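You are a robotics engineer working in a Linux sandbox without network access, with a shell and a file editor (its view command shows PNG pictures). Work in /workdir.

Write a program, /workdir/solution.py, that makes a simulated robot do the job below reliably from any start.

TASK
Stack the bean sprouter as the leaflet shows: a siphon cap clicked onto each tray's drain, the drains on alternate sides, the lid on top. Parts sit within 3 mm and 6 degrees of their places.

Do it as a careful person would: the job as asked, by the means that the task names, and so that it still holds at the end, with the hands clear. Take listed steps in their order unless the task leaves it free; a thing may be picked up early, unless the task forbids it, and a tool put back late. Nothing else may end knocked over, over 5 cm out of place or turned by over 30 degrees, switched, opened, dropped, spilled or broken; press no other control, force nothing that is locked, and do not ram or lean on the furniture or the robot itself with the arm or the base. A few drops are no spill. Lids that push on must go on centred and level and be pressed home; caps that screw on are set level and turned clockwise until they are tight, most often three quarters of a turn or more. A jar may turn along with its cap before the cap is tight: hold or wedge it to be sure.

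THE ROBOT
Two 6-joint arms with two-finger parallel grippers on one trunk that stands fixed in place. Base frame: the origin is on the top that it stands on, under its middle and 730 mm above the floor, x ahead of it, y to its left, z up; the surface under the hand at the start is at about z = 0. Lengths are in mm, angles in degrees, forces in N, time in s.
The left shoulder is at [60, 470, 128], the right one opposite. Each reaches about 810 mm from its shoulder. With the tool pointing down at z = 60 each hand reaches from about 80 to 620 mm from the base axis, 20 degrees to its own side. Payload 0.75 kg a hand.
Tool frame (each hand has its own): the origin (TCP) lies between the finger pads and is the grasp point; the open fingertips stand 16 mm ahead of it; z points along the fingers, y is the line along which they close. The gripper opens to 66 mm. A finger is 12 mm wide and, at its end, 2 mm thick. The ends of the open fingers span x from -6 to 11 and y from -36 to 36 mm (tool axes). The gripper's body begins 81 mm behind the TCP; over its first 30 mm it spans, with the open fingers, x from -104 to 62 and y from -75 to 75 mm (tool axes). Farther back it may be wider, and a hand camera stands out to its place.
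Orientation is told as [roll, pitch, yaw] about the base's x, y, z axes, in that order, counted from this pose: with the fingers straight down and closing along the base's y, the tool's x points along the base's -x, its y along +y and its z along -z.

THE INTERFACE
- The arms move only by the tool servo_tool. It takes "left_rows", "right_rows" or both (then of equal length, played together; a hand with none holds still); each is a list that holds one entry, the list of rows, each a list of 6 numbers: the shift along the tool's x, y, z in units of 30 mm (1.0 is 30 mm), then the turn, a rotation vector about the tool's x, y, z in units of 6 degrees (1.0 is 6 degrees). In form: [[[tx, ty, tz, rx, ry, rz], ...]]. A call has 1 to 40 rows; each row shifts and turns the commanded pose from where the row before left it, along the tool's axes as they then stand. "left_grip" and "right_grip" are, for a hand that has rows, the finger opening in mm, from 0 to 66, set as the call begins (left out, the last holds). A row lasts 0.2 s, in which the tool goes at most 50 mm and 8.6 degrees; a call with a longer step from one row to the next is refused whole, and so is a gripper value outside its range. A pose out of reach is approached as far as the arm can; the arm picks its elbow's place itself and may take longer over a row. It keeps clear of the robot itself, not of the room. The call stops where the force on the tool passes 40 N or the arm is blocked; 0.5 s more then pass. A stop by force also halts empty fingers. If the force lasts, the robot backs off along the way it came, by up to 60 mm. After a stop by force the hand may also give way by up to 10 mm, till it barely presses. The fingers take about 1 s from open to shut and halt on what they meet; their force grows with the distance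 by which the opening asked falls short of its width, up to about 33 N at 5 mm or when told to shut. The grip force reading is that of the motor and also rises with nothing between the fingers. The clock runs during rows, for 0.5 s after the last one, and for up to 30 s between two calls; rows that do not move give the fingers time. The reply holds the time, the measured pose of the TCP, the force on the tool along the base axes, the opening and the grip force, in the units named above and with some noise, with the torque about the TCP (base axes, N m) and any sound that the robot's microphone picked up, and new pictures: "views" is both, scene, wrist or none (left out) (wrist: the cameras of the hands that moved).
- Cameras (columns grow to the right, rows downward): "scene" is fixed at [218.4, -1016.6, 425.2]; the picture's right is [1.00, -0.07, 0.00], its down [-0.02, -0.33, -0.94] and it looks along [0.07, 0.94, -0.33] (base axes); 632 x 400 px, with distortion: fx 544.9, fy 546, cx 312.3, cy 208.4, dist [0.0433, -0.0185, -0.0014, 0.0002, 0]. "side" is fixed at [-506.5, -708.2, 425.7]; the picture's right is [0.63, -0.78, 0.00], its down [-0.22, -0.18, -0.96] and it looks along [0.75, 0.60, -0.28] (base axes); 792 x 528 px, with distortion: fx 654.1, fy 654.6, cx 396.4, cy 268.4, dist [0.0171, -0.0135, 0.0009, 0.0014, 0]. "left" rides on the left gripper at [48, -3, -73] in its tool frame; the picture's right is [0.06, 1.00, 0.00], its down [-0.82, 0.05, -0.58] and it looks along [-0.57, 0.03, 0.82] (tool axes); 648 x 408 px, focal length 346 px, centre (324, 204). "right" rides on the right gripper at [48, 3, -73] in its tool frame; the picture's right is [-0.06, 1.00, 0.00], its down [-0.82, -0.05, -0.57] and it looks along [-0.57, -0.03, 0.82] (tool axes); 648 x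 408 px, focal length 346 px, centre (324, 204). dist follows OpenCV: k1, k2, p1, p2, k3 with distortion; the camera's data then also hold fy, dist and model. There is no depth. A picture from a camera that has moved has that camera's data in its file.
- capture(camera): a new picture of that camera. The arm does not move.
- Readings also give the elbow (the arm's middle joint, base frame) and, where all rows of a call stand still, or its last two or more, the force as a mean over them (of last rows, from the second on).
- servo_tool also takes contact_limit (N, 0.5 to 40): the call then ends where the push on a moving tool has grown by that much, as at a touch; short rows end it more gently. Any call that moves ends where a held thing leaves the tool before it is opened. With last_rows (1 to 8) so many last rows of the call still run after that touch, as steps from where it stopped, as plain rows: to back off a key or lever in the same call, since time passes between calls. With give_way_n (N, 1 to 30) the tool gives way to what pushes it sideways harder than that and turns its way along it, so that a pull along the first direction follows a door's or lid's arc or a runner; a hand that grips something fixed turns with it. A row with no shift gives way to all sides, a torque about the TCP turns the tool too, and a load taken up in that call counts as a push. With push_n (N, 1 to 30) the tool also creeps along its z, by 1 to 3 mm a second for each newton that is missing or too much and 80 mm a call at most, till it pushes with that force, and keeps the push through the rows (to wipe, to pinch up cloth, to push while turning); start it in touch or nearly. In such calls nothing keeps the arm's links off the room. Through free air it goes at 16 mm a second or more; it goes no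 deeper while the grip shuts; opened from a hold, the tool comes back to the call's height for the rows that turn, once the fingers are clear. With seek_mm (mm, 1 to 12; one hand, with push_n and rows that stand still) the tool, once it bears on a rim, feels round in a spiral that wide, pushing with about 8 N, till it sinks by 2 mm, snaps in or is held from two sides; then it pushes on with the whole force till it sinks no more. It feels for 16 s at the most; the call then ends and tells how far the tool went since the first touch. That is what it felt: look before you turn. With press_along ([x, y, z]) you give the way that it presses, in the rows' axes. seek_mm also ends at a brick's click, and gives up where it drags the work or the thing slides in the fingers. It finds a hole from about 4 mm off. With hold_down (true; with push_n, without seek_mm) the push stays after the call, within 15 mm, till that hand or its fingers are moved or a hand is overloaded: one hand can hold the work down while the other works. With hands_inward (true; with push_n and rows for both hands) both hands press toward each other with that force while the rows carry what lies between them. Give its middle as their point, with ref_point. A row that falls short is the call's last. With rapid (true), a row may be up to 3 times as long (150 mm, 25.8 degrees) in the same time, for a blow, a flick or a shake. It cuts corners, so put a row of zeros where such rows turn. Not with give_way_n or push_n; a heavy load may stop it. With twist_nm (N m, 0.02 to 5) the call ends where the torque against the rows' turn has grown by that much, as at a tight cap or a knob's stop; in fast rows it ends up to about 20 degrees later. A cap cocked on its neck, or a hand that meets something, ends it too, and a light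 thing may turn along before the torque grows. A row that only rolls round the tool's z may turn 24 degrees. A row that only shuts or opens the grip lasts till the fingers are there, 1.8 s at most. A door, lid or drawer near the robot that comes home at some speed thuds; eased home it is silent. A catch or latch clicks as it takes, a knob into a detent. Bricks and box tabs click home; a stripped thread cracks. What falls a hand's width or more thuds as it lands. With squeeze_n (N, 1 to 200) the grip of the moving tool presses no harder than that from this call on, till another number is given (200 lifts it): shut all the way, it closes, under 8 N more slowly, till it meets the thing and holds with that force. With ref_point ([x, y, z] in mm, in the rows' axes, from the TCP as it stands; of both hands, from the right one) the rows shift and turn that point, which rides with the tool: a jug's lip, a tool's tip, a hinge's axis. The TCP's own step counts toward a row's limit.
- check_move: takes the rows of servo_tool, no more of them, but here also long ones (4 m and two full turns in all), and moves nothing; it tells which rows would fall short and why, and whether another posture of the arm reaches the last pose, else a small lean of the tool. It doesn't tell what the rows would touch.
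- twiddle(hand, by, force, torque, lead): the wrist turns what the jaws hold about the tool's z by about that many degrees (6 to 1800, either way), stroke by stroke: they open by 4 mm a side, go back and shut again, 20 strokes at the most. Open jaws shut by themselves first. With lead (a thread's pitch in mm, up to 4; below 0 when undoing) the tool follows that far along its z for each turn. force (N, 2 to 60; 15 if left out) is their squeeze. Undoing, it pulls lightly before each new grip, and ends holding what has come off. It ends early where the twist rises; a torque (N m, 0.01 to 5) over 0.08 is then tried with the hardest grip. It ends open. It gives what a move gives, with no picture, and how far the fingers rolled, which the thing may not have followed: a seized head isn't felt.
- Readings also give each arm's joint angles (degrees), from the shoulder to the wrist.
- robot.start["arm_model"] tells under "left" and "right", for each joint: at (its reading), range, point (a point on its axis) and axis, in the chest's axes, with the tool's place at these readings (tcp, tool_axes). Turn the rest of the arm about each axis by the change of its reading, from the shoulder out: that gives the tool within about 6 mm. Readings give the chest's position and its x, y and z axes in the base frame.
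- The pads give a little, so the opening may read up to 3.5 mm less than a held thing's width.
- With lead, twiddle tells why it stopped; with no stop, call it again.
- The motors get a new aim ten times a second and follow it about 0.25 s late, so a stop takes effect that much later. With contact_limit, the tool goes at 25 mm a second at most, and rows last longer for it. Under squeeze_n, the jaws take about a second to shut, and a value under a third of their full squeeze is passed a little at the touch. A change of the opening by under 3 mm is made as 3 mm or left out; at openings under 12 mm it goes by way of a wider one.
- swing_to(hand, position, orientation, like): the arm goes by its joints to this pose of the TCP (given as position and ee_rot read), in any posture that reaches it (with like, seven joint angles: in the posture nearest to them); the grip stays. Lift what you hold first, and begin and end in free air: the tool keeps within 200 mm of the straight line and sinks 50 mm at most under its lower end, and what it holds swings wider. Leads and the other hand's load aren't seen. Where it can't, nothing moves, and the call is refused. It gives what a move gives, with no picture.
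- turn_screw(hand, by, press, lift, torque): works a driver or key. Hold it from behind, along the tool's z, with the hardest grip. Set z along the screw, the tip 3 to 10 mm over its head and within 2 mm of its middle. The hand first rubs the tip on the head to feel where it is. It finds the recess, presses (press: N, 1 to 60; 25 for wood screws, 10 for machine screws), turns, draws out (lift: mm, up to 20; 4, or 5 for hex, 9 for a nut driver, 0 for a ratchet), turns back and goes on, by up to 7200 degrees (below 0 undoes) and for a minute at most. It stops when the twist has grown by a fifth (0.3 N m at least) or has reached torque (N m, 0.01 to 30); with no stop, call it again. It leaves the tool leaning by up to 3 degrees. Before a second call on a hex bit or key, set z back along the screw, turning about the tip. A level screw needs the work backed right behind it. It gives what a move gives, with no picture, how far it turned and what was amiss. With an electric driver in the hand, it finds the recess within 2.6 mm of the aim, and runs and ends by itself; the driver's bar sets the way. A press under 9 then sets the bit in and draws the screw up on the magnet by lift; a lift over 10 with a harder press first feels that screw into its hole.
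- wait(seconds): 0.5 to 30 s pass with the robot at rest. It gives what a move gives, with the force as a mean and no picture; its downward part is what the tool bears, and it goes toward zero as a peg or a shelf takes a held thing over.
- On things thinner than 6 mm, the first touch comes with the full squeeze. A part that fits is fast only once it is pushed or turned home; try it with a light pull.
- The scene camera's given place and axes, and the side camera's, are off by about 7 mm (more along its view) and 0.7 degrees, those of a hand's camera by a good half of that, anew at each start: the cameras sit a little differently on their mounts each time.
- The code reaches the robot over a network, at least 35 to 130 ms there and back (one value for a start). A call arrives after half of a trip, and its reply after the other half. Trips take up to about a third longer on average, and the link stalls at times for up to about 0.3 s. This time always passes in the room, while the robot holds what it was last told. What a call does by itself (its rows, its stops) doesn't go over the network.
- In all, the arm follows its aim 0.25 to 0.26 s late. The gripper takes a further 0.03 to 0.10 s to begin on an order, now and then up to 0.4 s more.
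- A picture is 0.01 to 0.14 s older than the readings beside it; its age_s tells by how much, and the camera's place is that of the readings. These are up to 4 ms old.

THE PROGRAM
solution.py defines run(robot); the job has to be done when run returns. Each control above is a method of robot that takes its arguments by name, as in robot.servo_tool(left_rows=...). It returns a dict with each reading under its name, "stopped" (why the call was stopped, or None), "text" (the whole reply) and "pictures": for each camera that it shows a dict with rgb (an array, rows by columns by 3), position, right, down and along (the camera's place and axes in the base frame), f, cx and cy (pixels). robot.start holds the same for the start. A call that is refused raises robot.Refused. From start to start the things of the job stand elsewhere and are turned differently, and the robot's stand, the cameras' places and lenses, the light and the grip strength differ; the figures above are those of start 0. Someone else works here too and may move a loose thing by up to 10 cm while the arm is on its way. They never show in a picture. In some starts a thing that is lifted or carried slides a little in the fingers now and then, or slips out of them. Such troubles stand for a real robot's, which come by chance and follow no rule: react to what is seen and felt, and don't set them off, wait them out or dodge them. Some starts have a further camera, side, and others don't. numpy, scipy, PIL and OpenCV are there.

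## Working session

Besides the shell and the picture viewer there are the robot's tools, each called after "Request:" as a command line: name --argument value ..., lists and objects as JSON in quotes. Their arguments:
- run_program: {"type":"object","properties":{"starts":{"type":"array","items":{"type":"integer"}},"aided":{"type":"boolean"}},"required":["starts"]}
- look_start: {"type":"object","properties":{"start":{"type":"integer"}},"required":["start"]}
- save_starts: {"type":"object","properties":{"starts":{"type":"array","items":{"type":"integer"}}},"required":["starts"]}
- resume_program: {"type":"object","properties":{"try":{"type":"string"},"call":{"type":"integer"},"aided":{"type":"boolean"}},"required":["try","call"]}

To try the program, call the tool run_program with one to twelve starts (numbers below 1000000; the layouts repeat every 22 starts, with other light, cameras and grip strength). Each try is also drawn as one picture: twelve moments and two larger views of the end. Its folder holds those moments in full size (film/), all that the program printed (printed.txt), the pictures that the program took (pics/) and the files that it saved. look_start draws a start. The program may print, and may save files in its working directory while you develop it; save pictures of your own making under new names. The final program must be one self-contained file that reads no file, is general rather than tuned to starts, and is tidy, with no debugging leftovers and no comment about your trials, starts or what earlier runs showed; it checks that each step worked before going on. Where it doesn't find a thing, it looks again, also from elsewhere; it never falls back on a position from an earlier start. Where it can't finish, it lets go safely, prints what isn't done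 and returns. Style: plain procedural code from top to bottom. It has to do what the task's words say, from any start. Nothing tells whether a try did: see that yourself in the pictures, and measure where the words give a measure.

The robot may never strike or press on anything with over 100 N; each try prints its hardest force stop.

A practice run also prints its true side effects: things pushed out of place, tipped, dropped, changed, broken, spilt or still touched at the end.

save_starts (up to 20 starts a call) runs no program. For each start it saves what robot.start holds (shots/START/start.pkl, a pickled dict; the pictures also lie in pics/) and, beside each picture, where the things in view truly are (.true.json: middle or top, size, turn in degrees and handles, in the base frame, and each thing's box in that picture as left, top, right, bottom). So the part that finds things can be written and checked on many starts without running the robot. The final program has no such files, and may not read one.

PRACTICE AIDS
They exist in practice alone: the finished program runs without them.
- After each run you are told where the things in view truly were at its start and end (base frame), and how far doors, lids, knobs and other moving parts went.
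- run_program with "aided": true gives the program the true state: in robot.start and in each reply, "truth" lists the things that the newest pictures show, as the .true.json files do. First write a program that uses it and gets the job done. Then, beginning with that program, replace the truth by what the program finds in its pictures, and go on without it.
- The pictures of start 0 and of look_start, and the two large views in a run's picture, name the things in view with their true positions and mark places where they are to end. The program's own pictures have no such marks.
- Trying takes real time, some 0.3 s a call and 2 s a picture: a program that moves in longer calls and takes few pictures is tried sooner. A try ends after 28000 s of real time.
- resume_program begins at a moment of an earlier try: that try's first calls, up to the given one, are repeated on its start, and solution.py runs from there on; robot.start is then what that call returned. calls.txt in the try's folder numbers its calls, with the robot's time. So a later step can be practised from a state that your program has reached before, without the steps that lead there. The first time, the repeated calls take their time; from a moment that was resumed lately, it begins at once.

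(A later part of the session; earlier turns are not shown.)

View /workdir/tmp/a.png

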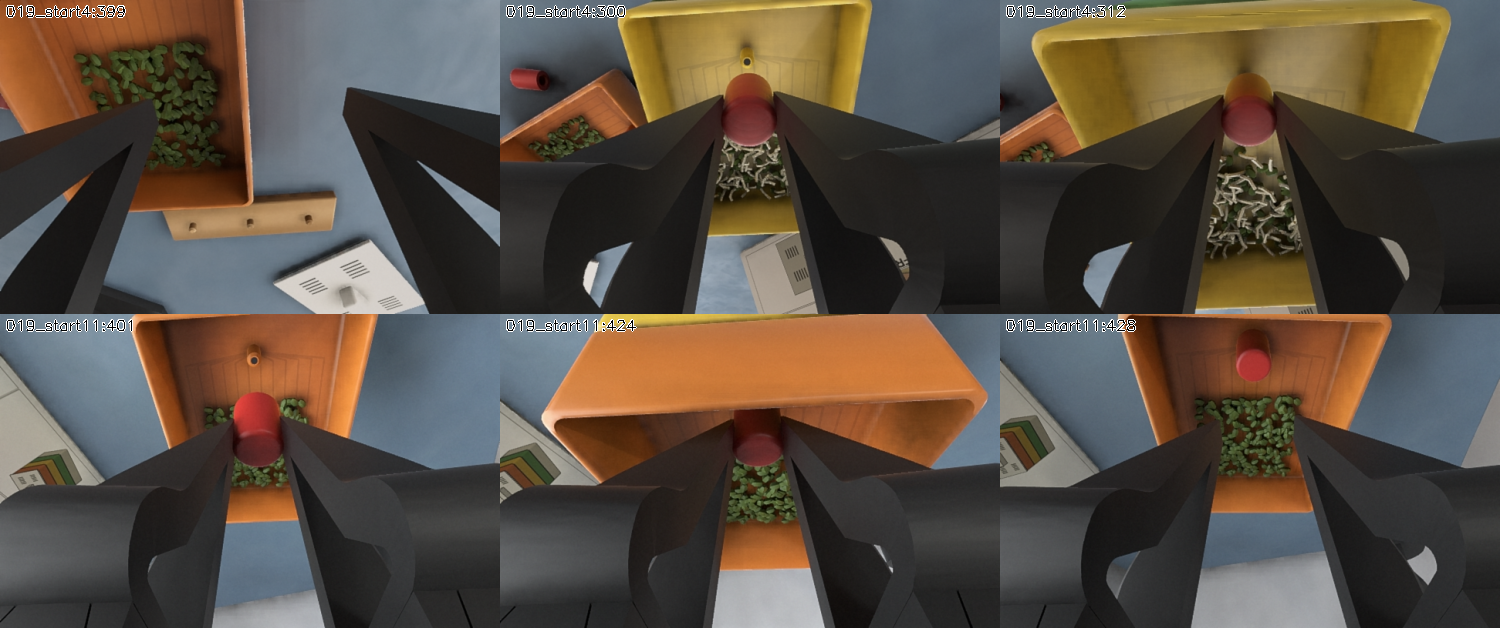

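```bash
cd /workdir; ls src tools runs | head -100; wc -l src/*.py
```

```text
runs:
002_start1
004_start0
005_start0
006_start0
006_start3
006_start7
006_start9
007_start0
007_start4
008_start4
008_start9
009_start1
010_start0
010_start10
010_start11
010_start2
010_start3
010_start4
010_start5
010_start6
010_start7
010_start8
010_start9
011_start12
011_start13
011_start14
011_start15
011_start16
011_start17
011_start18
011_start19
011_start20
011_start21
012_start3
013_start3
014_start3
015_start3
016_start3
017_start3
018_start3
018_start4
019_start11
019_start3
019_start4
019_start7
020_start11
020_start3
020_start4

src:
dev.py
p1_arm.py
p2_plan.py
p3_vision.py
p4_survey.py
p4b_caps.py
p5_move.py
p6_steps.py
x_cap.py
x_nest.py
x_press.py
x_probe.py
x_slip.py
x_survey.py
x_sysid.py

tools:
b2.py
base0.py
base1.py
build.py
cal_extract.py
cal_fit.py
cal_geo.py
cal_geo2.py
calls.py
capv.py
data.py
edge_var.py
ev_bare.py
ev_bore.py
ev_cap.py
ev_caps.py
ev_plan.py
ev_survey.py
finger_fit.py
fit_self.py
fric.py
glob_cal.py
jit.py
jit2.py
kin0.py
kin1.py
lay2.py
layouts.py
mk.sh
mont.py
overlay.py
show.py
   39 src/dev.py
  277 src/p1_arm.py
  176 src/p2_plan.py
  259 src/p3_vision.py
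  149 src/p4_survey.py
  100 src/p4b_caps.py
  217 src/p5_move.py
  512 src/p6_steps.py
   30 src/x_cap.py
   65 src/x_nest.py
   15 src/x_press.py
   19 src/x_probe.py
   30 src/x_slip.py
   36 src/x_survey.py
   25 src/x_sysid.py
 1949 total
```

```bash
cd /workdir; cat src/p1_arm.py src/p2_plan.py
```

```text
"""Stacks the bean sprouter: three trays with their siphon caps on the dish, the lid on top.

Lengths are in mm and angles in degrees. Poses are 4 x 4 matrices in the base frame.
"""
import cv2
import numpy as np
from scipy.spatial.transform import Rotation

robot = None
HANDS = ('left', 'right')
OTHER = {'left': 'right', 'right': 'left'}
SIDE = {'left': -1, 'right': 1}
UP = np.array([0., 0., 1.])


class GiveUp(Exception):
    """The job cannot go on."""


class Retry(Exception):
    """A step did not work and has to be begun anew."""


# ---------------------------------------------------------------- geometry

def turn(axis, angle):
    """Pose that turns about the x (0), y (1) or z (2) axis."""
    c, s = np.cos(np.radians(angle)), np.sin(np.radians(angle))
    i, j = (axis + 1) % 3, (axis + 2) % 3
    pose = np.eye(4)
    pose[i, i], pose[i, j], pose[j, i], pose[j, j] = c, -s, s, c
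    return pose


def shift(x, y, z):
    pose = np.eye(4)
    pose[:3, 3] = x, y, z
    return pose


def inverse(pose):
    back = np.eye(4)
    back[:3, :3] = pose[:3, :3].T
    back[:3, 3] = -pose[:3, :3].T @ pose[:3, 3]
    return back


def carry(pose, points):
    return np.asarray(points, float) @ pose[:3, :3].T + pose[:3, 3]


def from_steps(steps):
    """Pose from a shift and a rotation vector."""
    pose = shift(*steps[:3])
    pose[:3, :3] = cv2.Rodrigues(np.radians(np.array(steps[3:], float)))[0]
    return pose


def to_steps(pose):
    return np.r_[pose[:3, 3], np.degrees(Rotation.from_matrix(pose[:3, :3]).as_rotvec())]


def from_axes(x, y, z, place):
    pose = shift(*place)
    u, _, v = np.linalg.svd(np.column_stack([x, y, z]))
    pose[:3, :3] = u @ v
    return pose


def unit(vector):
    return vector / (np.linalg.norm(vector, axis=-1, keepdims=True) + 1e-9)


def wrap(angle):
    return (angle + 180) % 360 - 180


def heading(vector):
    return np.degrees(np.arctan2(vector[1], vector[0]))


def lean(pose):
    return np.degrees(np.arccos(np.clip(pose[2, 2], -1, 1)))


def level(pose, z):
    """The same pose, upright and at height z."""
    return shift(pose[0, 3], pose[1, 3], z) @ turn(2, heading(pose[:3, 0]))


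# ---------------------------------------------------------------- the arms

DOWN = turn(1, 180)
FLANGE = shift(199.7, 0, 0) @ turn(1, -90) @ DOWN
JOINT_LOW = np.array([-150, -60, 24, -150, 14, -171])
JOINT_HIGH = np.array([150, 66, 165, 150, 122, 171])
FRICTION = np.array([.17, .55, .35, .17, .25, .15])
STIFFNESS = np.array([1., 4, 4, .3, .7, .3])
MOUNT = {hand: from_axes([-.0599 * s, .9982, 0], [-.8166, -.0489 * s, -.5752], [-.5741, -.0344 * s, .818],
                         [47.7, 2.9 * s, -73]) for hand, s in SIDE.items()}

reading, sounds = {}, []
arm = {hand: {'zero': np.zeros(6), 'sag': np.zeros(6), 'mount': MOUNT[hand], 'grip': 66, 'load': None}
       for hand in HANDS}


def chain(hand, q):
    """Tool pose, and a point on and the axis of each joint."""
    waist = shift(60, -470 * SIDE[hand], 128) @ turn(2, q[0])
    elbow = waist @ turn(1, q[1]) @ shift(59.55, 0, 300) @ turn(1, q[2] - 90)
    wrist = elbow @ shift(300, 0, 0) @ turn(0, q[3]) @ turn(1, q[4])
    points = np.array([f[:3, 3] for f in (waist, waist, elbow, elbow, wrist, wrist)])
    axes = np.array([UP, waist[:3, 1], waist[:3, 1], elbow[:3, 0], wrist[:3, 1], wrist[:3, 0]])
    return wrist @ turn(0, q[5]) @ FLANGE, points, axes


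def forward(hand, q):
    return chain(hand, q)[0]


def solve(hand, pose):
    """Joint angles for a tool pose; the arm is stretched if the pose is too far."""
    d = pose[:3, 3] - 199.7 * pose[:3, 2] - [60, -470 * SIDE[hand], 128]
    upper, crank, span = np.hypot(59.55, 300), np.arctan2(59.55, 300), np.linalg.norm(d)
    at_shoulder = np.arccos(np.clip((upper ** 2 + span ** 2 - 300 ** 2) / (2 * upper * span), -1, 1))
    at_elbow = np.arccos(np.clip((upper ** 2 + 300 ** 2 - span ** 2) / (600 * upper), -1, 1))
    q = np.degrees([np.arctan2(d[1], d[0]), np.arctan2(np.hypot(d[0], d[1]), d[2]) - at_shoulder - crank,
                    np.pi - at_elbow + crank])
    m = (turn(2, q[0]) @ turn(1, q[1] + q[2] - 90))[:3, :3].T @ pose[:3, :3] @ FLANGE[:3, :3].T
    return np.r_[q, np.degrees([np.arctan2(m[1, 0], -m[2, 0]), np.arccos(np.clip(m[0, 0], -1, 1)),
                                np.arctan2(m[0, 1], m[0, 2])])]


def in_range(q):
    """Degrees left to the nearest joint limit."""
    return min((q - JOINT_LOW).min(), (JOINT_HIGH - q).min())


def gravity(hand, q):
    """Torque of the arm's weight on each joint, in N m."""
    pose, points, axes = chain(hand, q)
    shoulder, elbow, wrist = points[::2]
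    places = np.array([shoulder + .68 * (elbow - shoulder), elbow + .35 * (wrist - elbow),
                       elbow + .84 * (wrist - elbow), wrist + 47 * pose[:3, 2],
                       wrist + 118 * pose[:3, 2] - 12 * pose[:3, 0]])
    borne = np.triu(np.tile([.79, .32, .41, .11, .6], (6, 1)), -1)
    lever = borne @ places - borne.sum(1)[:, None] * points
    return 9.81e-3 * (lever[:, 0] * axes[:, 1] - lever[:, 1] * axes[:, 0])


def bend(hand, q):
    """True joint angles less those that the motors read."""
    return arm[hand]['zero'] + arm[hand]['sag'] * gravity(hand, q)


def to_motors(hand, q):
    return q - bend(hand, q - bend(hand, q))


def motors(hand):
    pose = shift(*reading[hand + '_position'])
    pose[:3, :3] = Rotation.from_euler('xyz', reading[hand + '_ee_rot'], degrees=True).as_matrix()
    return solve(hand, pose @ DOWN)


def joints(hand):
    q = motors(hand)
    return q + bend(hand, q)


def tool(hand):
    return forward(hand, joints(hand))


def opening(hand):
    return reading[hand + '_grip_width']


def lead(hand, q, sense):
    """How far the command has to be ahead of joints that move in the given sense."""
    load = gravity(hand, q)[1]
    ahead = FRICTION * sense + arm[hand]['bias']
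    ahead[1] += .08 * abs(load) * sense[1] + .8 - .18 * load
    return ahead


def begin_arms():
    reading.update(robot.start)
    for hand in HANDS:
        arm[hand].update(bias=np.zeros(6), sense=np.zeros(6))
        q = motors(hand)
        arm[hand]['command'] = forward(hand, q + lead(hand, q, np.zeros(6)))


def send(hand, poses, grip=None):
    """Commands a run of tool poses. Returns why the arm was stopped, or None."""
    state, rows, options = arm[hand], [], {}
    for pose in poses:
        step = to_steps(inverse(state['command']) @ pose)
        count = int(max(np.linalg.norm(step[:3]) / 45, np.linalg.norm(step[3:]) / 8)) + 1
        for left in range(count, 0, -1):
            step = to_steps(inverse(state['command']) @ pose) / left
            rows.append([float(v) for v in step / [30, 30, 30, 6, 6, 6]])
            state['command'] = state['command'] @ from_steps(step)
    if grip is not None:
        state['grip'] = options[hand + '_grip'] = float(grip)
    for first in range(0, len(rows), 40):
        options[hand + '_rows'] = [rows[first:first + 40]]
        reading.update(robot.servo_tool(**options))
        sounds.append(str(reading.pop('heard', '')))
        if reading['stopped']:
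            state.update(command=forward(hand, motors(hand)), bias=np.zeros(6))
            return reading['stopped']
        if 'out of reach' in reading['text']:
            state['bias'] = np.zeros(6)
            state['command'] = forward(hand, motors(hand) + lead(hand, motors(hand), state['sense']))
            return 'a pose was out of reach'
    return None


def follow(hand, path, speed=30., grip=None):
    """Moves through true joint positions, easing in and out; speed is in mm a row."""
    state = arm[hand]
    path = np.array([motors(hand)] + [to_motors(hand, q) for q in path])
    places = np.array([forward(hand, q)[:3, 3] for q in path])
    length = np.maximum(np.linalg.norm(np.diff(places, axis=0), axis=1), 4.5 * np.abs(np.diff(path, axis=0)).max(1))
    length = np.r_[0, np.cumsum(length + 1e-6)]
    share = np.linspace(0, 1, int(1.4 * length[-1] / speed) + 2)[1:]
    poses, last = [], path[0]
    for at in length[-1] * (share - .12 * np.sin(2 * np.pi * share)):
        q = np.array([np.interp(at, length, column) for column in path.T])
        moves = np.abs(q - last) > .15
        state['sense'] = np.where(moves, np.sign(q - last), state['sense'])
        last = np.where(moves, q, last)
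        poses.append(forward(hand, q + lead(hand, q, state['sense'])))
    return send(hand, poses + poses[-1:], grip)


def line(hand, start, end, step=12.):
    """Joint positions along a straight line between two tool poses."""
    rotation = to_steps(inverse(start) @ end)[3:]
    way = end[:3, 3] - start[:3, 3]
    count = int(max(np.linalg.norm(way) / step, np.linalg.norm(rotation) / 6)) + 1
    return [solve(hand, shift(*(way * share)) @ start @ from_steps(np.r_[0, 0, 0, rotation * share]))
            for share in np.linspace(0, 1, count + 1)[1:]]


def learn_lead(hand):
    """Takes note of how far the arm trails its command. The tool has to be in free air."""
    state, q = arm[hand], motors(hand)
    state['bias'] += solve(hand, state['command']) - q - lead(hand, q, state['sense'])


def settle(hand, pose, within=.6, rounds=10):
    """Works the friction's lag off, in free air, until the tool is at the pose."""
    state, goal = arm[hand], to_motors(hand, solve(hand, pose))
    for _ in range(rounds):
        miss = to_steps(inverse(pose) @ tool(hand))
        if np.linalg.norm(miss[:3]) < within and np.linalg.norm(miss[3:]) < within / 2:
            break
        error = goal - motors(hand)
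        if np.abs(error).max() > 20:
            return 'it does not follow'
        active = np.abs(error) > [.08, .1, .1, .2, .2, .3]
        sense = np.where(active, np.sign(error), state['sense'])
        slack = lead(hand, goal, sense) - lead(hand, goal, state['sense'])
        command = solve(hand, state['command']) + error * [.7, 1, .9, .6, .6, .7] + slack * [.3, .85, .6, .2, .3, .2]
        state['sense'] = sense
        stopped = send(hand, [forward(hand, command)] * 2)
        if stopped:
            return stopped
    learn_lead(hand)
    return None


def set_grip(hand, width):
    return send(hand, [arm[hand]['command']] * 5, width)


# ---------------------------------------------------------------- the things and the room

TRAYS = ('green', 'yellow', 'orange')
BELOW = {'green': 'dish', 'yellow': 'green', 'orange': 'yellow', 'lid': 'orange'}
TOP = {'dish': 45., 'green': 46., 'yellow': 46., 'orange': 46., 'lid': 10.}
FOOT = 6.
FLOOR = 8.
DRAIN = np.array([45., 0., 25.])
CAP_RADIUS, CAP_LENGTH = 9., 23.

where = {}
stack = ['dish']
capped = []
lost = []


def box_points(low, high, spacing):
    """Points on the surface of a box."""
    ticks = [np.linspace(a, b, int((b - a) / spacing) + 2) for a, b in zip(low, high)]
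    grid = np.stack(np.meshgrid(*ticks), -1).reshape(-1, 3)
    return grid[((grid == low) | (grid == high)).any(1)]


def solids(name):
    """A thing's boxes in its own frame, as (low corner, high corner, rounding)."""
    if name.startswith('cap'):
        return [((0, 0, -4), (0, 0, 4), 10)]
    if name == 'lid':
        return [((-75, -55, 0), (75, 55, 10), 0), ((-25, -8, 10), (25, 8, 30), 0)]
    if name == 'rack':
        return [((-70, -20, 0), (70, 20, 10), 0), ((-48, -3, 10), (48, 3, 17), 0)]
    if name == 'leaflet':
        return [((-210, -96.5 + .73 * z, z), (210, 96.5, z + 15), 0) for z in range(0, 265, 15)]
    top = TOP[name]
    return [((-75, -55, 0), (75, 55, FLOOR), 0), ((-75, -55, 0), (-72, 55, top), 0), ((72, -55, 0), (75, 55, top), 0),
            ((-75, -55, 0), (75, -52, top), 0), ((-75, 52, 0), (75, 55, top), 0)]


HAND_BODY = [((-30, -62, -111), (25, 62, -81), 0), ((-32, -30, -200), (27, 30, -111), 0),
             ((-104, -24, -145), (-30, 24, -96), 0), ((36, -14, -100), (62, 14, -72), 0)]
BODY_POINTS = np.vstack([box_points(low, high, 24) for low, high, _ in HAND_BODY])


def hand_points(width):
    """Points on the fingers and on the gripper's body, in the tool frame."""
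    z = np.r_[np.arange(16, -40, -5.), -50, -60, -70, -81]
    back, front = np.maximum(-1.4 + .365 * (z - 16), -28), np.minimum(8.3 - .205 * (z - 16), 22)
    fingers = [np.column_stack([x, side * (width / 2 + y), z]) for side in (-1, 1) for x in (back, front)
               for y in (0 * z, 2.1 - .425 * (z - 16))]
    return np.vstack(fingers + [BODY_POINTS])


def rod(start, end, radius):
    along = unit(end - start)
    across = unit(np.cross(along, [.6, .8, .01]))
    pose = from_axes(along, across, np.cross(along, across), start)
    return pose, (0, 0, 0), (np.linalg.norm(end - start), 0, 0), radius


def as_boxes(boxes):
    """Axes, middles, half sizes and roundings of boxes that are given as (pose, low, high, rounding)."""
    poses, low, high, rounding = (np.array(column, float) for column in zip(*boxes))
    middle = np.einsum('bij,bj->bi', poses[:, :3, :3], (low + high) / 2) + poses[:, :3, 3]
    return poses[:, :3, :3], middle, (high - low) / 2, rounding


def obstacles(hand, without=(), placed=None, other_at=None):
    """All that this hand has to keep clear of, but for the table. Things and the other tool may be thought elsewhere."""
    here = np.eye(4)
    boxes = [(here, (0, 0, 0), (0, 0, 20), 48), (here, (-30, 0, 0), (0, 0, 700), 25),
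             (here, (-900, 590, 0), (900, 900, 900), 0)]
    for y in (-470, 470):
        boxes += [(shift(60, y, 0) @ turn(2, a), (-108, -62, 0), (108, 62, 88), 0) for a in (0, 60, 120)]
        boxes.append((here, (60, y, 0), (60, y, 165), 62))
    other = OTHER[hand]
    pose, points, _ = chain(other, joints(other) if other_at is None else solve(other, other_at))
    boxes += [(pose, *solid) for solid in HAND_BODY + [((-28, -70, -81), (22, 70, 16), 0)]]
    boxes += [rod(points[0], points[2], 65), rod(points[2], points[4], 45)]
    if arm[other]['load']:
        boxes += [(pose @ arm[other]['held'], *solid) for solid in solids(arm[other]['load'])]
    if 'leaflet' not in where:
        boxes += [(here, (390 + .73 * z, -330, z), (700, 330, z + 15), 0) for z in range(0, 265, 15)]
    for name, pose in {**where, **(placed or {})}.items():
        if name not in without and name not in (arm[hand]['load'], arm[other]['load']):
            boxes += [(pose, *solid) for solid in solids(name)]
    return as_boxes(boxes)


def distances(points, boxes):
    """Distance from each point to the nearest box."""
    axes, middle, half, rounding = boxes
    beyond = np.abs((points[None] - middle[:, None]) @ axes) - half[:, None]
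    outside = np.sqrt((np.maximum(beyond, 0) ** 2).sum(2))
    return (outside + np.minimum(beyond.max(2), 0) - rounding[:, None]).min(0)


def load_points(hand):
    name = arm[hand]['load']
    if name is None:
        return np.zeros((0, 3))
    points = [box_points(np.subtract(low, r), np.add(high, r), 22) for low, high, r in solids(name)]
    return carry(arm[hand]['held'], np.vstack(points))


def clearance(hand, path, boxes, shape, table=True, spare=0):
    """Least room that the arm and the points of its tool have along joint positions."""
    least = 99.
    for q in path:
        if in_range(q) < spare:
            return -50
        pose, points, _ = chain(hand, q)
        outline = carry(pose, shape)
        forearm = points[2] + np.linspace(0, 1, 7)[:, None] * (points[4] - points[2])
        room = distances(np.vstack([forearm, outline]), boxes)
        room[:7] -= 35
        folded = distances(outline, (np.eye(3)[None], np.array([(points[0] + points[2]) / 2]),
                                     np.array([[0, 0, 60.]]), np.array([65.])))
        least = min(least, room.min(), folded.min(), outline[:, 2].min() if table else 99)
        if least < -20:
            break
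    return least


def between(hand, start, end):
    """Joint positions from one to the other; a tray is kept level on the way."""
    path = list(np.linspace(start, end, int(np.abs(end - start).max() / 4) + 2)[1:])
    if arm[hand]['load'] in TRAYS:
        held = arm[hand]['held']
        trays = [forward(hand, q) @ held for q in path[:-1]]
        path[:-1] = [solve(hand, level(tray, tray[2, 3]) @ inverse(held)) for tray in trays]
    return path


def find_way(hand, goal):
    """Joint positions that lead up, across and down to the goal, as low as there is room for; None if there are none."""
    boxes, shape = obstacles(hand), np.vstack([hand_points(max(arm[hand]['grip'], opening(hand))), load_points(hand)])

    def room(path):
        return clearance(hand, path, boxes, shape, spare=min(0, in_range(joints(hand)) - 1))

    def rise(pose):
        """The way straight up, as far as it is within reach and gets no tighter."""
        path = [solve(hand, pose)]
        least = min(16, room(path) - 2) if room(path) > 2 else -40
        for z in np.arange(15, 330 - pose[2, 3], 15):
            q = solve(hand, shift(0, 0, z) @ pose)
            if room([q]) < least:
                break
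            path.append(q)
        return path

    def upto(path, z):
        return path[:1] + [q for q in path[1:] if forward(hand, q)[2, 3] < z]

    if room([solve(hand, goal)]) < 0:
        return None
    out, back, chance = rise(tool(hand)), rise(goal), np.random.default_rng(0)
    tries = [(z, None) for z in range(0, 360, 30)]
    tries += [(chance.uniform(100, 300), chance.normal([0, -10, 0, 0, 0, 0], [25, 18, 18, 15, 15, 30])) for _ in range(60)]
    for need in (16, 6, 0):
        for z, detour in tries:
            up, down = upto(out, z), upto(back, z)[::-1]
            via = (up[-1] + down[0]) / 2 + (0 if detour is None else detour)
            over = up[-1:] + between(hand, up[-1], via) + between(hand, via, down[0])
            if np.abs(np.diff(over, axis=0)).max() < 25 and room(over) >= need:
                return up[1:] + over[1:] + down[1:]
    return None


def view_pose(hand, target, bearing, slant, distance, aim=20):
    """Tool pose from which the camera has the target just above the fingers; slant is counted from straight down."""
    sight = turn(2, bearing) @ turn(1, -slant)
    camera = np.asarray(target, float) + distance * sight[:3, 2]
    return shift(*camera) @ sight @ turn(1, aim) @ DOWN @ shift(*-MOUNT[hand][:3, 3])
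```

```bash
cd /workdir; cat src/p3_vision.py
```

```text
# ---------------------------------------------------------------- pictures

TABLE_COLOUR = np.array([104., 127., 153.])
LUMA = np.array([.299, .587, .114], np.float32)
HUES = {'green': (75, 150, .25), 'yellow': (38, 68, .3), 'orange': (8, 31, .27), 'rack': (20, 45, .2),
        'cap': (-22, 8, .35), 'cap over green': (-22, 62, .22), 'cap over yellow': (-22, 35, .35),
        'cap over orange': (-22, 10, .35)}


def view_of(hand, reply):
    """A hand camera's picture with the arm's posture at that moment."""
    picture = reply['pictures'][hand]
    camera = from_axes(picture['right'], picture['down'], picture['along'], picture['position'])
    return {'hand': hand, 'rgb': picture['rgb'], 'f': picture['f'], 'centre': np.array([picture['cx'], picture['cy']]),
            'q': solve(hand, camera @ inverse(MOUNT[hand])), 'width': opening(hand), 'masks': {}}


def tool_of(view):
    return forward(view['hand'], view['q'] + bend(view['hand'], view['q']))


def camera_of(view):
    return tool_of(view) @ arm[view['hand']]['mount']


def project(view, points):
    return points[..., :2] / np.maximum(points[..., 2:], 1) * view['f'] + view['centre']


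def pixels(image, places):
    """The image at these places; zero outside of it."""
    places = (np.atleast_3d(places.T).T - .5).astype(np.float32) if places.ndim == 2 else (places - .5).astype(np.float32)
    return cv2.remap(image, places[..., 0], places[..., 1], cv2.INTER_LINEAR)


def balance(views):
    """Channel gains that give the table, the commonest bluish colour, its usual tint."""
    colours = np.vstack([view['rgb'][::4, ::4].reshape(-1, 3) for view in views]).astype(np.float32)
    colours = colours[(colours.min(1) > 45) & (colours.max(1) < 245)]
    tint = np.log(colours[:, [0, 2]] / colours[:, 1:2])
    tint = tint[tint[:, 1] > tint[:, 0]]
    counts, reds, blues = np.histogram2d(*tint.T, bins=60, range=[[-.6, .3], [-.3, .6]])
    i, j = np.unravel_index(cv2.GaussianBlur(counts, (0, 0), 1.5).argmax(), counts.shape)
    red, blue = np.exp(np.median(tint[np.hypot(*(tint - [reds[i], blues[j]]).T) < .07], 0))
    return (TABLE_COLOUR / TABLE_COLOUR[1] / [red, 1, blue]).astype(np.float32)


def image_of(view):
    if 'image' not in view:
        view['image'] = view['rgb'] * arm[view['hand']]['gain']
    return view['image']


def mask_of(view, kind):
    """1 where the picture has this kind's colour, else 0. Kind 'open' is all that the fingers leave in sight."""
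    kind = 'white' if kind in ('dish', 'lid') else kind.rstrip('012')
    if kind in view['masks']:
        return view['masks'][kind]
    if kind == 'open':
        mask = np.zeros(view['rgb'].shape[:2], np.uint8)
        mask[3:-3, 3:-3] = 1
        points = carry(inverse(arm[view['hand']]['mount']), hand_points(view['width'])[:-len(BODY_POINTS)])
        for finger in np.split(points, 2):
            hull = cv2.convexHull(project(view, finger[finger[:, 2] > 8]).astype(np.int32))
            cv2.fillConvexPoly(mask, hull, 0)
            cv2.polylines(mask, [hull], True, 0, 9)
    else:
        smooth = cv2.GaussianBlur(image_of(view), (0, 0), .8)
        hue, saturation, value = cv2.split(cv2.cvtColor(smooth / 255, cv2.COLOR_RGB2HSV))
        blueness = np.log((smooth[..., 2] + 3) / (smooth[..., 0] + 3))
        if kind == 'table':
            mask = (blueness > .22) & (hue > 180) & (hue < 240) & (view['rgb'].min(2) < 225)
        elif kind == 'white':
            mask = (blueness < .2) & (saturation < .3) & (value > .3) | (view['rgb'].min(2) > 240)
        else:
            low, high, least = HUES[kind]
            mask = ((hue - low) % 360 < high - low) & (saturation > least) & (value > .1)
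    view['masks'][kind] = mask.astype(np.float32)
    return view['masks'][kind]


def peak(strength, offsets):
    """Place and height of each row's highest inner maximum."""
    k = strength[:, 1:-1].argmax(1) + 1
    before, at, after = (strength[np.arange(len(k)), k + d] for d in (-1, 0, 1))
    fraction = np.clip(.5 * (before - after) / np.minimum(before - 2 * at + after, -1e-6), -1, 1)
    return offsets[k] + fraction * (offsets[1] - offsets[0]), at * (at >= before) * (at >= after)


def fall(profile):
    return profile[:, :-4] + profile[:, 1:-3] - profile[:, 3:-1] - profile[:, 4:]


def across(image, places, normals, offsets):
    return pixels(image, places[:, None] + normals[:, None] * offsets[:, None])


def fit_edges(view, pose, points, edges, normals, prior, spread, scale):
    """Pose in the camera's frame that lays model points on edges. Gives it, the misses and its information."""
    for _ in range(4):
        seen = carry(pose, points)
        miss = ((project(view, seen) - edges) * normals).sum(1)
        slope = np.column_stack([normals, -(normals * seen[:, :2]).sum(1) / seen[:, 2]]) * view['f'] / seen[:, 2:]
        slope = slope @ pose[:3, :3]
        slope = np.column_stack([slope, np.radians(np.cross(points, slope))])
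        weight = 1 / (1 + (miss / scale) ** 2) ** 2 / scale ** 2
        information = slope.T @ (slope * weight[:, None])
        pull = slope.T @ (weight * miss) + to_steps(inverse(prior) @ pose) / spread ** 2
        pose = pose @ from_steps(-np.linalg.solve(information + np.diag(1 / spread ** 2), pull))
    return pose, miss, information


def find_mount(views):
    """The camera's place on the gripper, from the edges of the open fingers."""
    view, points, tangents = views[0], [], []
    corners = np.array([(8.32, 0, 15.93), (-1.43, 0, 15.93), (-21.83, 5.68, -40), (15.68, 17.39, -20), (8.32, 2.14, 15.93)])
    for side in (-1, 1):
        placed = (corners + [0, np.mean([v['width'] for v in views]) / 2, 0]) * [1, side, 1]
        for a, b, count in ((0, 1, 10), (1, 2, 24), (3, 4, 20)):
            points.append(placed[a] + np.linspace(.12, .88, count)[:, None] * (placed[b] - placed[a]))
            tangents.append(np.tile(side * (placed[b] - placed[a]), (count, 1)))
    points, tangents = np.vstack(points), np.vstack(tangents)
    grey = cv2.GaussianBlur(np.mean([np.sqrt(v['rgb'].mean(2)) for v in views], 0).astype(np.float32), (0, 0), .7)
    pose = prior = inverse(MOUNT[view['hand']])
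    for reach in (45, 30, 15, 8, 4, 2, 2):
        places = project(view, carry(pose, points))
        along = unit(project(view, carry(pose, points + .01 * tangents)) - places)
        normals, offsets = along[:, ::-1] * [-1, 1], np.arange(-reach - 2, reach + 2.1, .5)
        profile = across(grey, places, normals, offsets)
        offset, strength = peak(-fall(profile) * (profile[:, :-4] > 1.5), offsets[2:-2])
        edges = places + normals * offset[:, None]
        good = (strength > 1.2) & (edges > 5).all(1) & (edges < 2 * view['centre'] - 5).all(1)
        pose, _, _ = fit_edges(view, pose, points[good], edges[good], normals[good], prior,
                               np.array([5, 5, 5, .4, .4, .4]), reach / 4)
    return inverse(pose)


# ---------------------------------------------------------------- outlines of things

def ring(half_x, half_y, radius, z, count=4):
    angles = np.radians(np.linspace(0, 90, count) + 90 * np.arange(4)[:, None])
    corners = np.array([(1, 1), (-1, 1), (-1, -1), (1, -1)]) * [half_x - radius, half_y - radius]
    flat = (corners[:, None] + radius * np.stack([np.cos(angles), np.sin(angles)], -1)).reshape(-1, 2)
    return np.column_stack([flat, np.full(len(flat), z)])


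def outline(name, z):
    """Points whose hull is a thing's shape. At height z its foot may be sunk in a tray below."""
    if name.startswith('cap'):
        return np.vstack([ring(r, r, r, at, 7) for r, at in ((8.4, -11.5), (9, -10.9), (9, 10.5), (8, 11.5))])
    top = TOP[name] - .7 * (name != 'lid')
    sunk = np.clip(TOP[BELOW[name]] + where[BELOW[name]][2, 3] - z, 0, FOOT) if name in BELOW and z > 25 else 0
    return np.vstack([ring(74.6, 54.6, 4.4, top), ring(75.2, 55.2, 5, top - .6), ring(75.2, 55.2, 5, FOOT + .6),
                      ring(74.6, 54.6, 4.4, FOOT), ring(71, 51, .5, sunk, 2)])


def silhouette(view, pose, model, step):
    """Points along the model's silhouette: in its own frame, in the picture, and their outward normals."""
    seen = carry(pose, model)
    flat = project(view, seen)
    a = cv2.convexHull(flat.astype(np.float32), returnPoints=False)[:, 0]
    b = np.roll(a, -1)
    run = flat[b] - flat[a]
    length = np.r_[0, np.cumsum(np.linalg.norm(run, axis=1))]
    at = np.arange(0, length[-1], max(step, length[-1] / 600))
    k = np.searchsorted(length, at, side='right') - 1
    share = (at - length[k]) / (length[k + 1] - length[k])
    share = share * seen[a[k], 2] / (share * seen[a[k], 2] + (1 - share) * seen[b[k], 2])
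    points = model[a[k]] + share[:, None] * (model[b[k]] - model[a[k]])
    places, normals = project(view, carry(pose, points)), unit(run[k])[:, ::-1] * [1, -1]
    return points, places, normals * np.sign(((places - flat.mean(0)) * normals).sum(1))[:, None]


def edge_offsets(view, name, places, normals, reach):
    """Where the edge lies along each normal. Colour finds it; brightness, which is sharper, places it."""
    offsets = np.arange(-reach - 2, reach + 2.1, .5)
    profile = across(image_of(view), places, normals, offsets)
    light = 330 * (profile / 255) ** 2.2 @ LUMA
    offset, strength = peak(np.abs(fall(light)), offsets[2:-2])
    if name in ('dish', 'lid'):
        return offset, strength
    tint = profile - (profile @ LUMA)[..., None]
    tint = (tint * unit(tint[:, :3].mean(1) - tint[:, -3:].mean(1))[:, None]).sum(2)
    rough, contrast = peak(2 * fall(tint), offsets[2:-2])
    sharp = (strength > 30) & (np.abs(offset - rough) < 1.2)
    return np.where(sharp, offset, rough) + .25 * (name != 'yellow'), np.maximum(contrast, sharp * strength)


def fit_outline(view, name, guess, spread, reaches=(24, 12, 6), hidden=None):
    """Fits a thing's silhouette, first to its colour's mask and then to the picture's edges.

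    hidden are points in the camera's frame whose hull covers a part of the picture.
    """
    model, mask, free = outline(name, guess[2, 3]), mask_of(view, name), mask_of(view, 'open').copy()
    if hidden is not None:
        hull = cv2.convexHull(project(view, hidden).astype(np.int32))
        cv2.polylines(cv2.fillConvexPoly(free, hull, 0), [hull], True, 0, 7)
    pose = prior = inverse(camera_of(view)) @ guess
    spread, step = np.array(spread, float), 1.5 if name.startswith('cap') else 3
    if carry(pose, model)[:, 2].min() < 5:
        return None
    for reach in reaches:
        points, places, normals = silhouette(view, pose, model, 2 * step)
        offsets = np.arange(-reach - 4, reach + 5.)
        sums = np.cumsum(across(mask, places, normals, offsets), 1)
        drop = 2 * sums[:, 4:-4] - sums[:, :-8] - sums[:, 8:]
        k = (drop - np.abs(offsets[4:-4]) / reach).argmax(1)
        edges = places + normals * (offsets[4:-4][k, None] + .5)
        good = (drop[np.arange(len(k)), k] > 2.8) & (pixels(free, edges)[0] > .9)
        if good.sum() < 12:
            return None
        pose, _, _ = fit_edges(view, pose, points[good], edges[good], normals[good], prior, spread, reach / 2.5)
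    for reach in (3, 2, 2):
        points, places, normals = silhouette(view, pose, model, step)
        offset, strength = edge_offsets(view, name, places, normals, reach)
        edges = places + normals * offset[:, None]
        inside, outside = across(mask, edges, normals, np.array([-3., 3.])).T
        good = (strength > 16) & (inside > .5) & (outside < .5) & (pixels(free, edges)[0] > .9)
        if good.sum() < 20:
            return None
        pose, miss, information = fit_edges(view, pose, points[good], edges[good], normals[good], prior, spread, reach / 2)
    hits, in_sight = (np.abs(miss) < 1).sum(), (pixels(free, places)[0] > .9).sum()
    return {'view': view, 'name': name, 'seen': pose, 'pose': camera_of(view) @ pose, 'information': information,
            'match': hits / max(in_sight, 1), 'whole': hits / len(points),
            'edges': edges[good], 'normals': normals[good], 'points': points[good], 'miss': miss}


# ---------------------------------------------------------------- the table from above

CELL = 4.
GRID = np.stack(np.meshgrid(np.arange(-40, 700, CELL), np.arange(-640, 600, CELL), [0.]), -1)[:, :, 0]


def from_above(view, kind, heights):
    """Map of the table: 1 where the view shows this colour at all of the heights, -1 where it does not, else 0."""
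    back, ground = inverse(camera_of(view)), []
    signed = (2 * mask_of(view, kind) - 1) * mask_of(view, 'open')
    for z in heights:
        seen = carry(back, GRID + z * UP)
        ground.append(pixels(signed, project(view, seen)) * (seen[..., 2] > 20) * (seen[..., 2] < 560))
    return np.min(ground, 0)


def best_box(evidence, half_x, half_y, border=16):
    """Pose of the rectangle that best fills the evidence and has none of it round about."""
    reach = int((np.hypot(half_x, half_y) + border) / CELL) + 1
    x, y = CELL * np.mgrid[-reach:reach + 1, -reach:reach + 1][::-1]
    best, place = -9, None
    for yaw in range(0, 180, 6):
        c, s = np.cos(np.radians(yaw)), np.sin(np.radians(yaw))
        beyond = np.maximum(np.abs(c * x + s * y) - half_x, np.abs(c * y - s * x) - half_y)
        inner, rim, outer = beyond < 0, (beyond < 0) & (beyond > -border), (beyond > 0) & (beyond < border)
        kernel = (inner / inner.sum() + rim / rim.sum() - outer / outer.sum()) / 3
        _, score, _, (column, row) = cv2.minMaxLoc(cv2.filter2D(evidence, -1, kernel, borderType=cv2.BORDER_CONSTANT))
        if score > best:
            best, place = score, shift(*GRID[row, column]) @ turn(2, yaw)
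    return place
```

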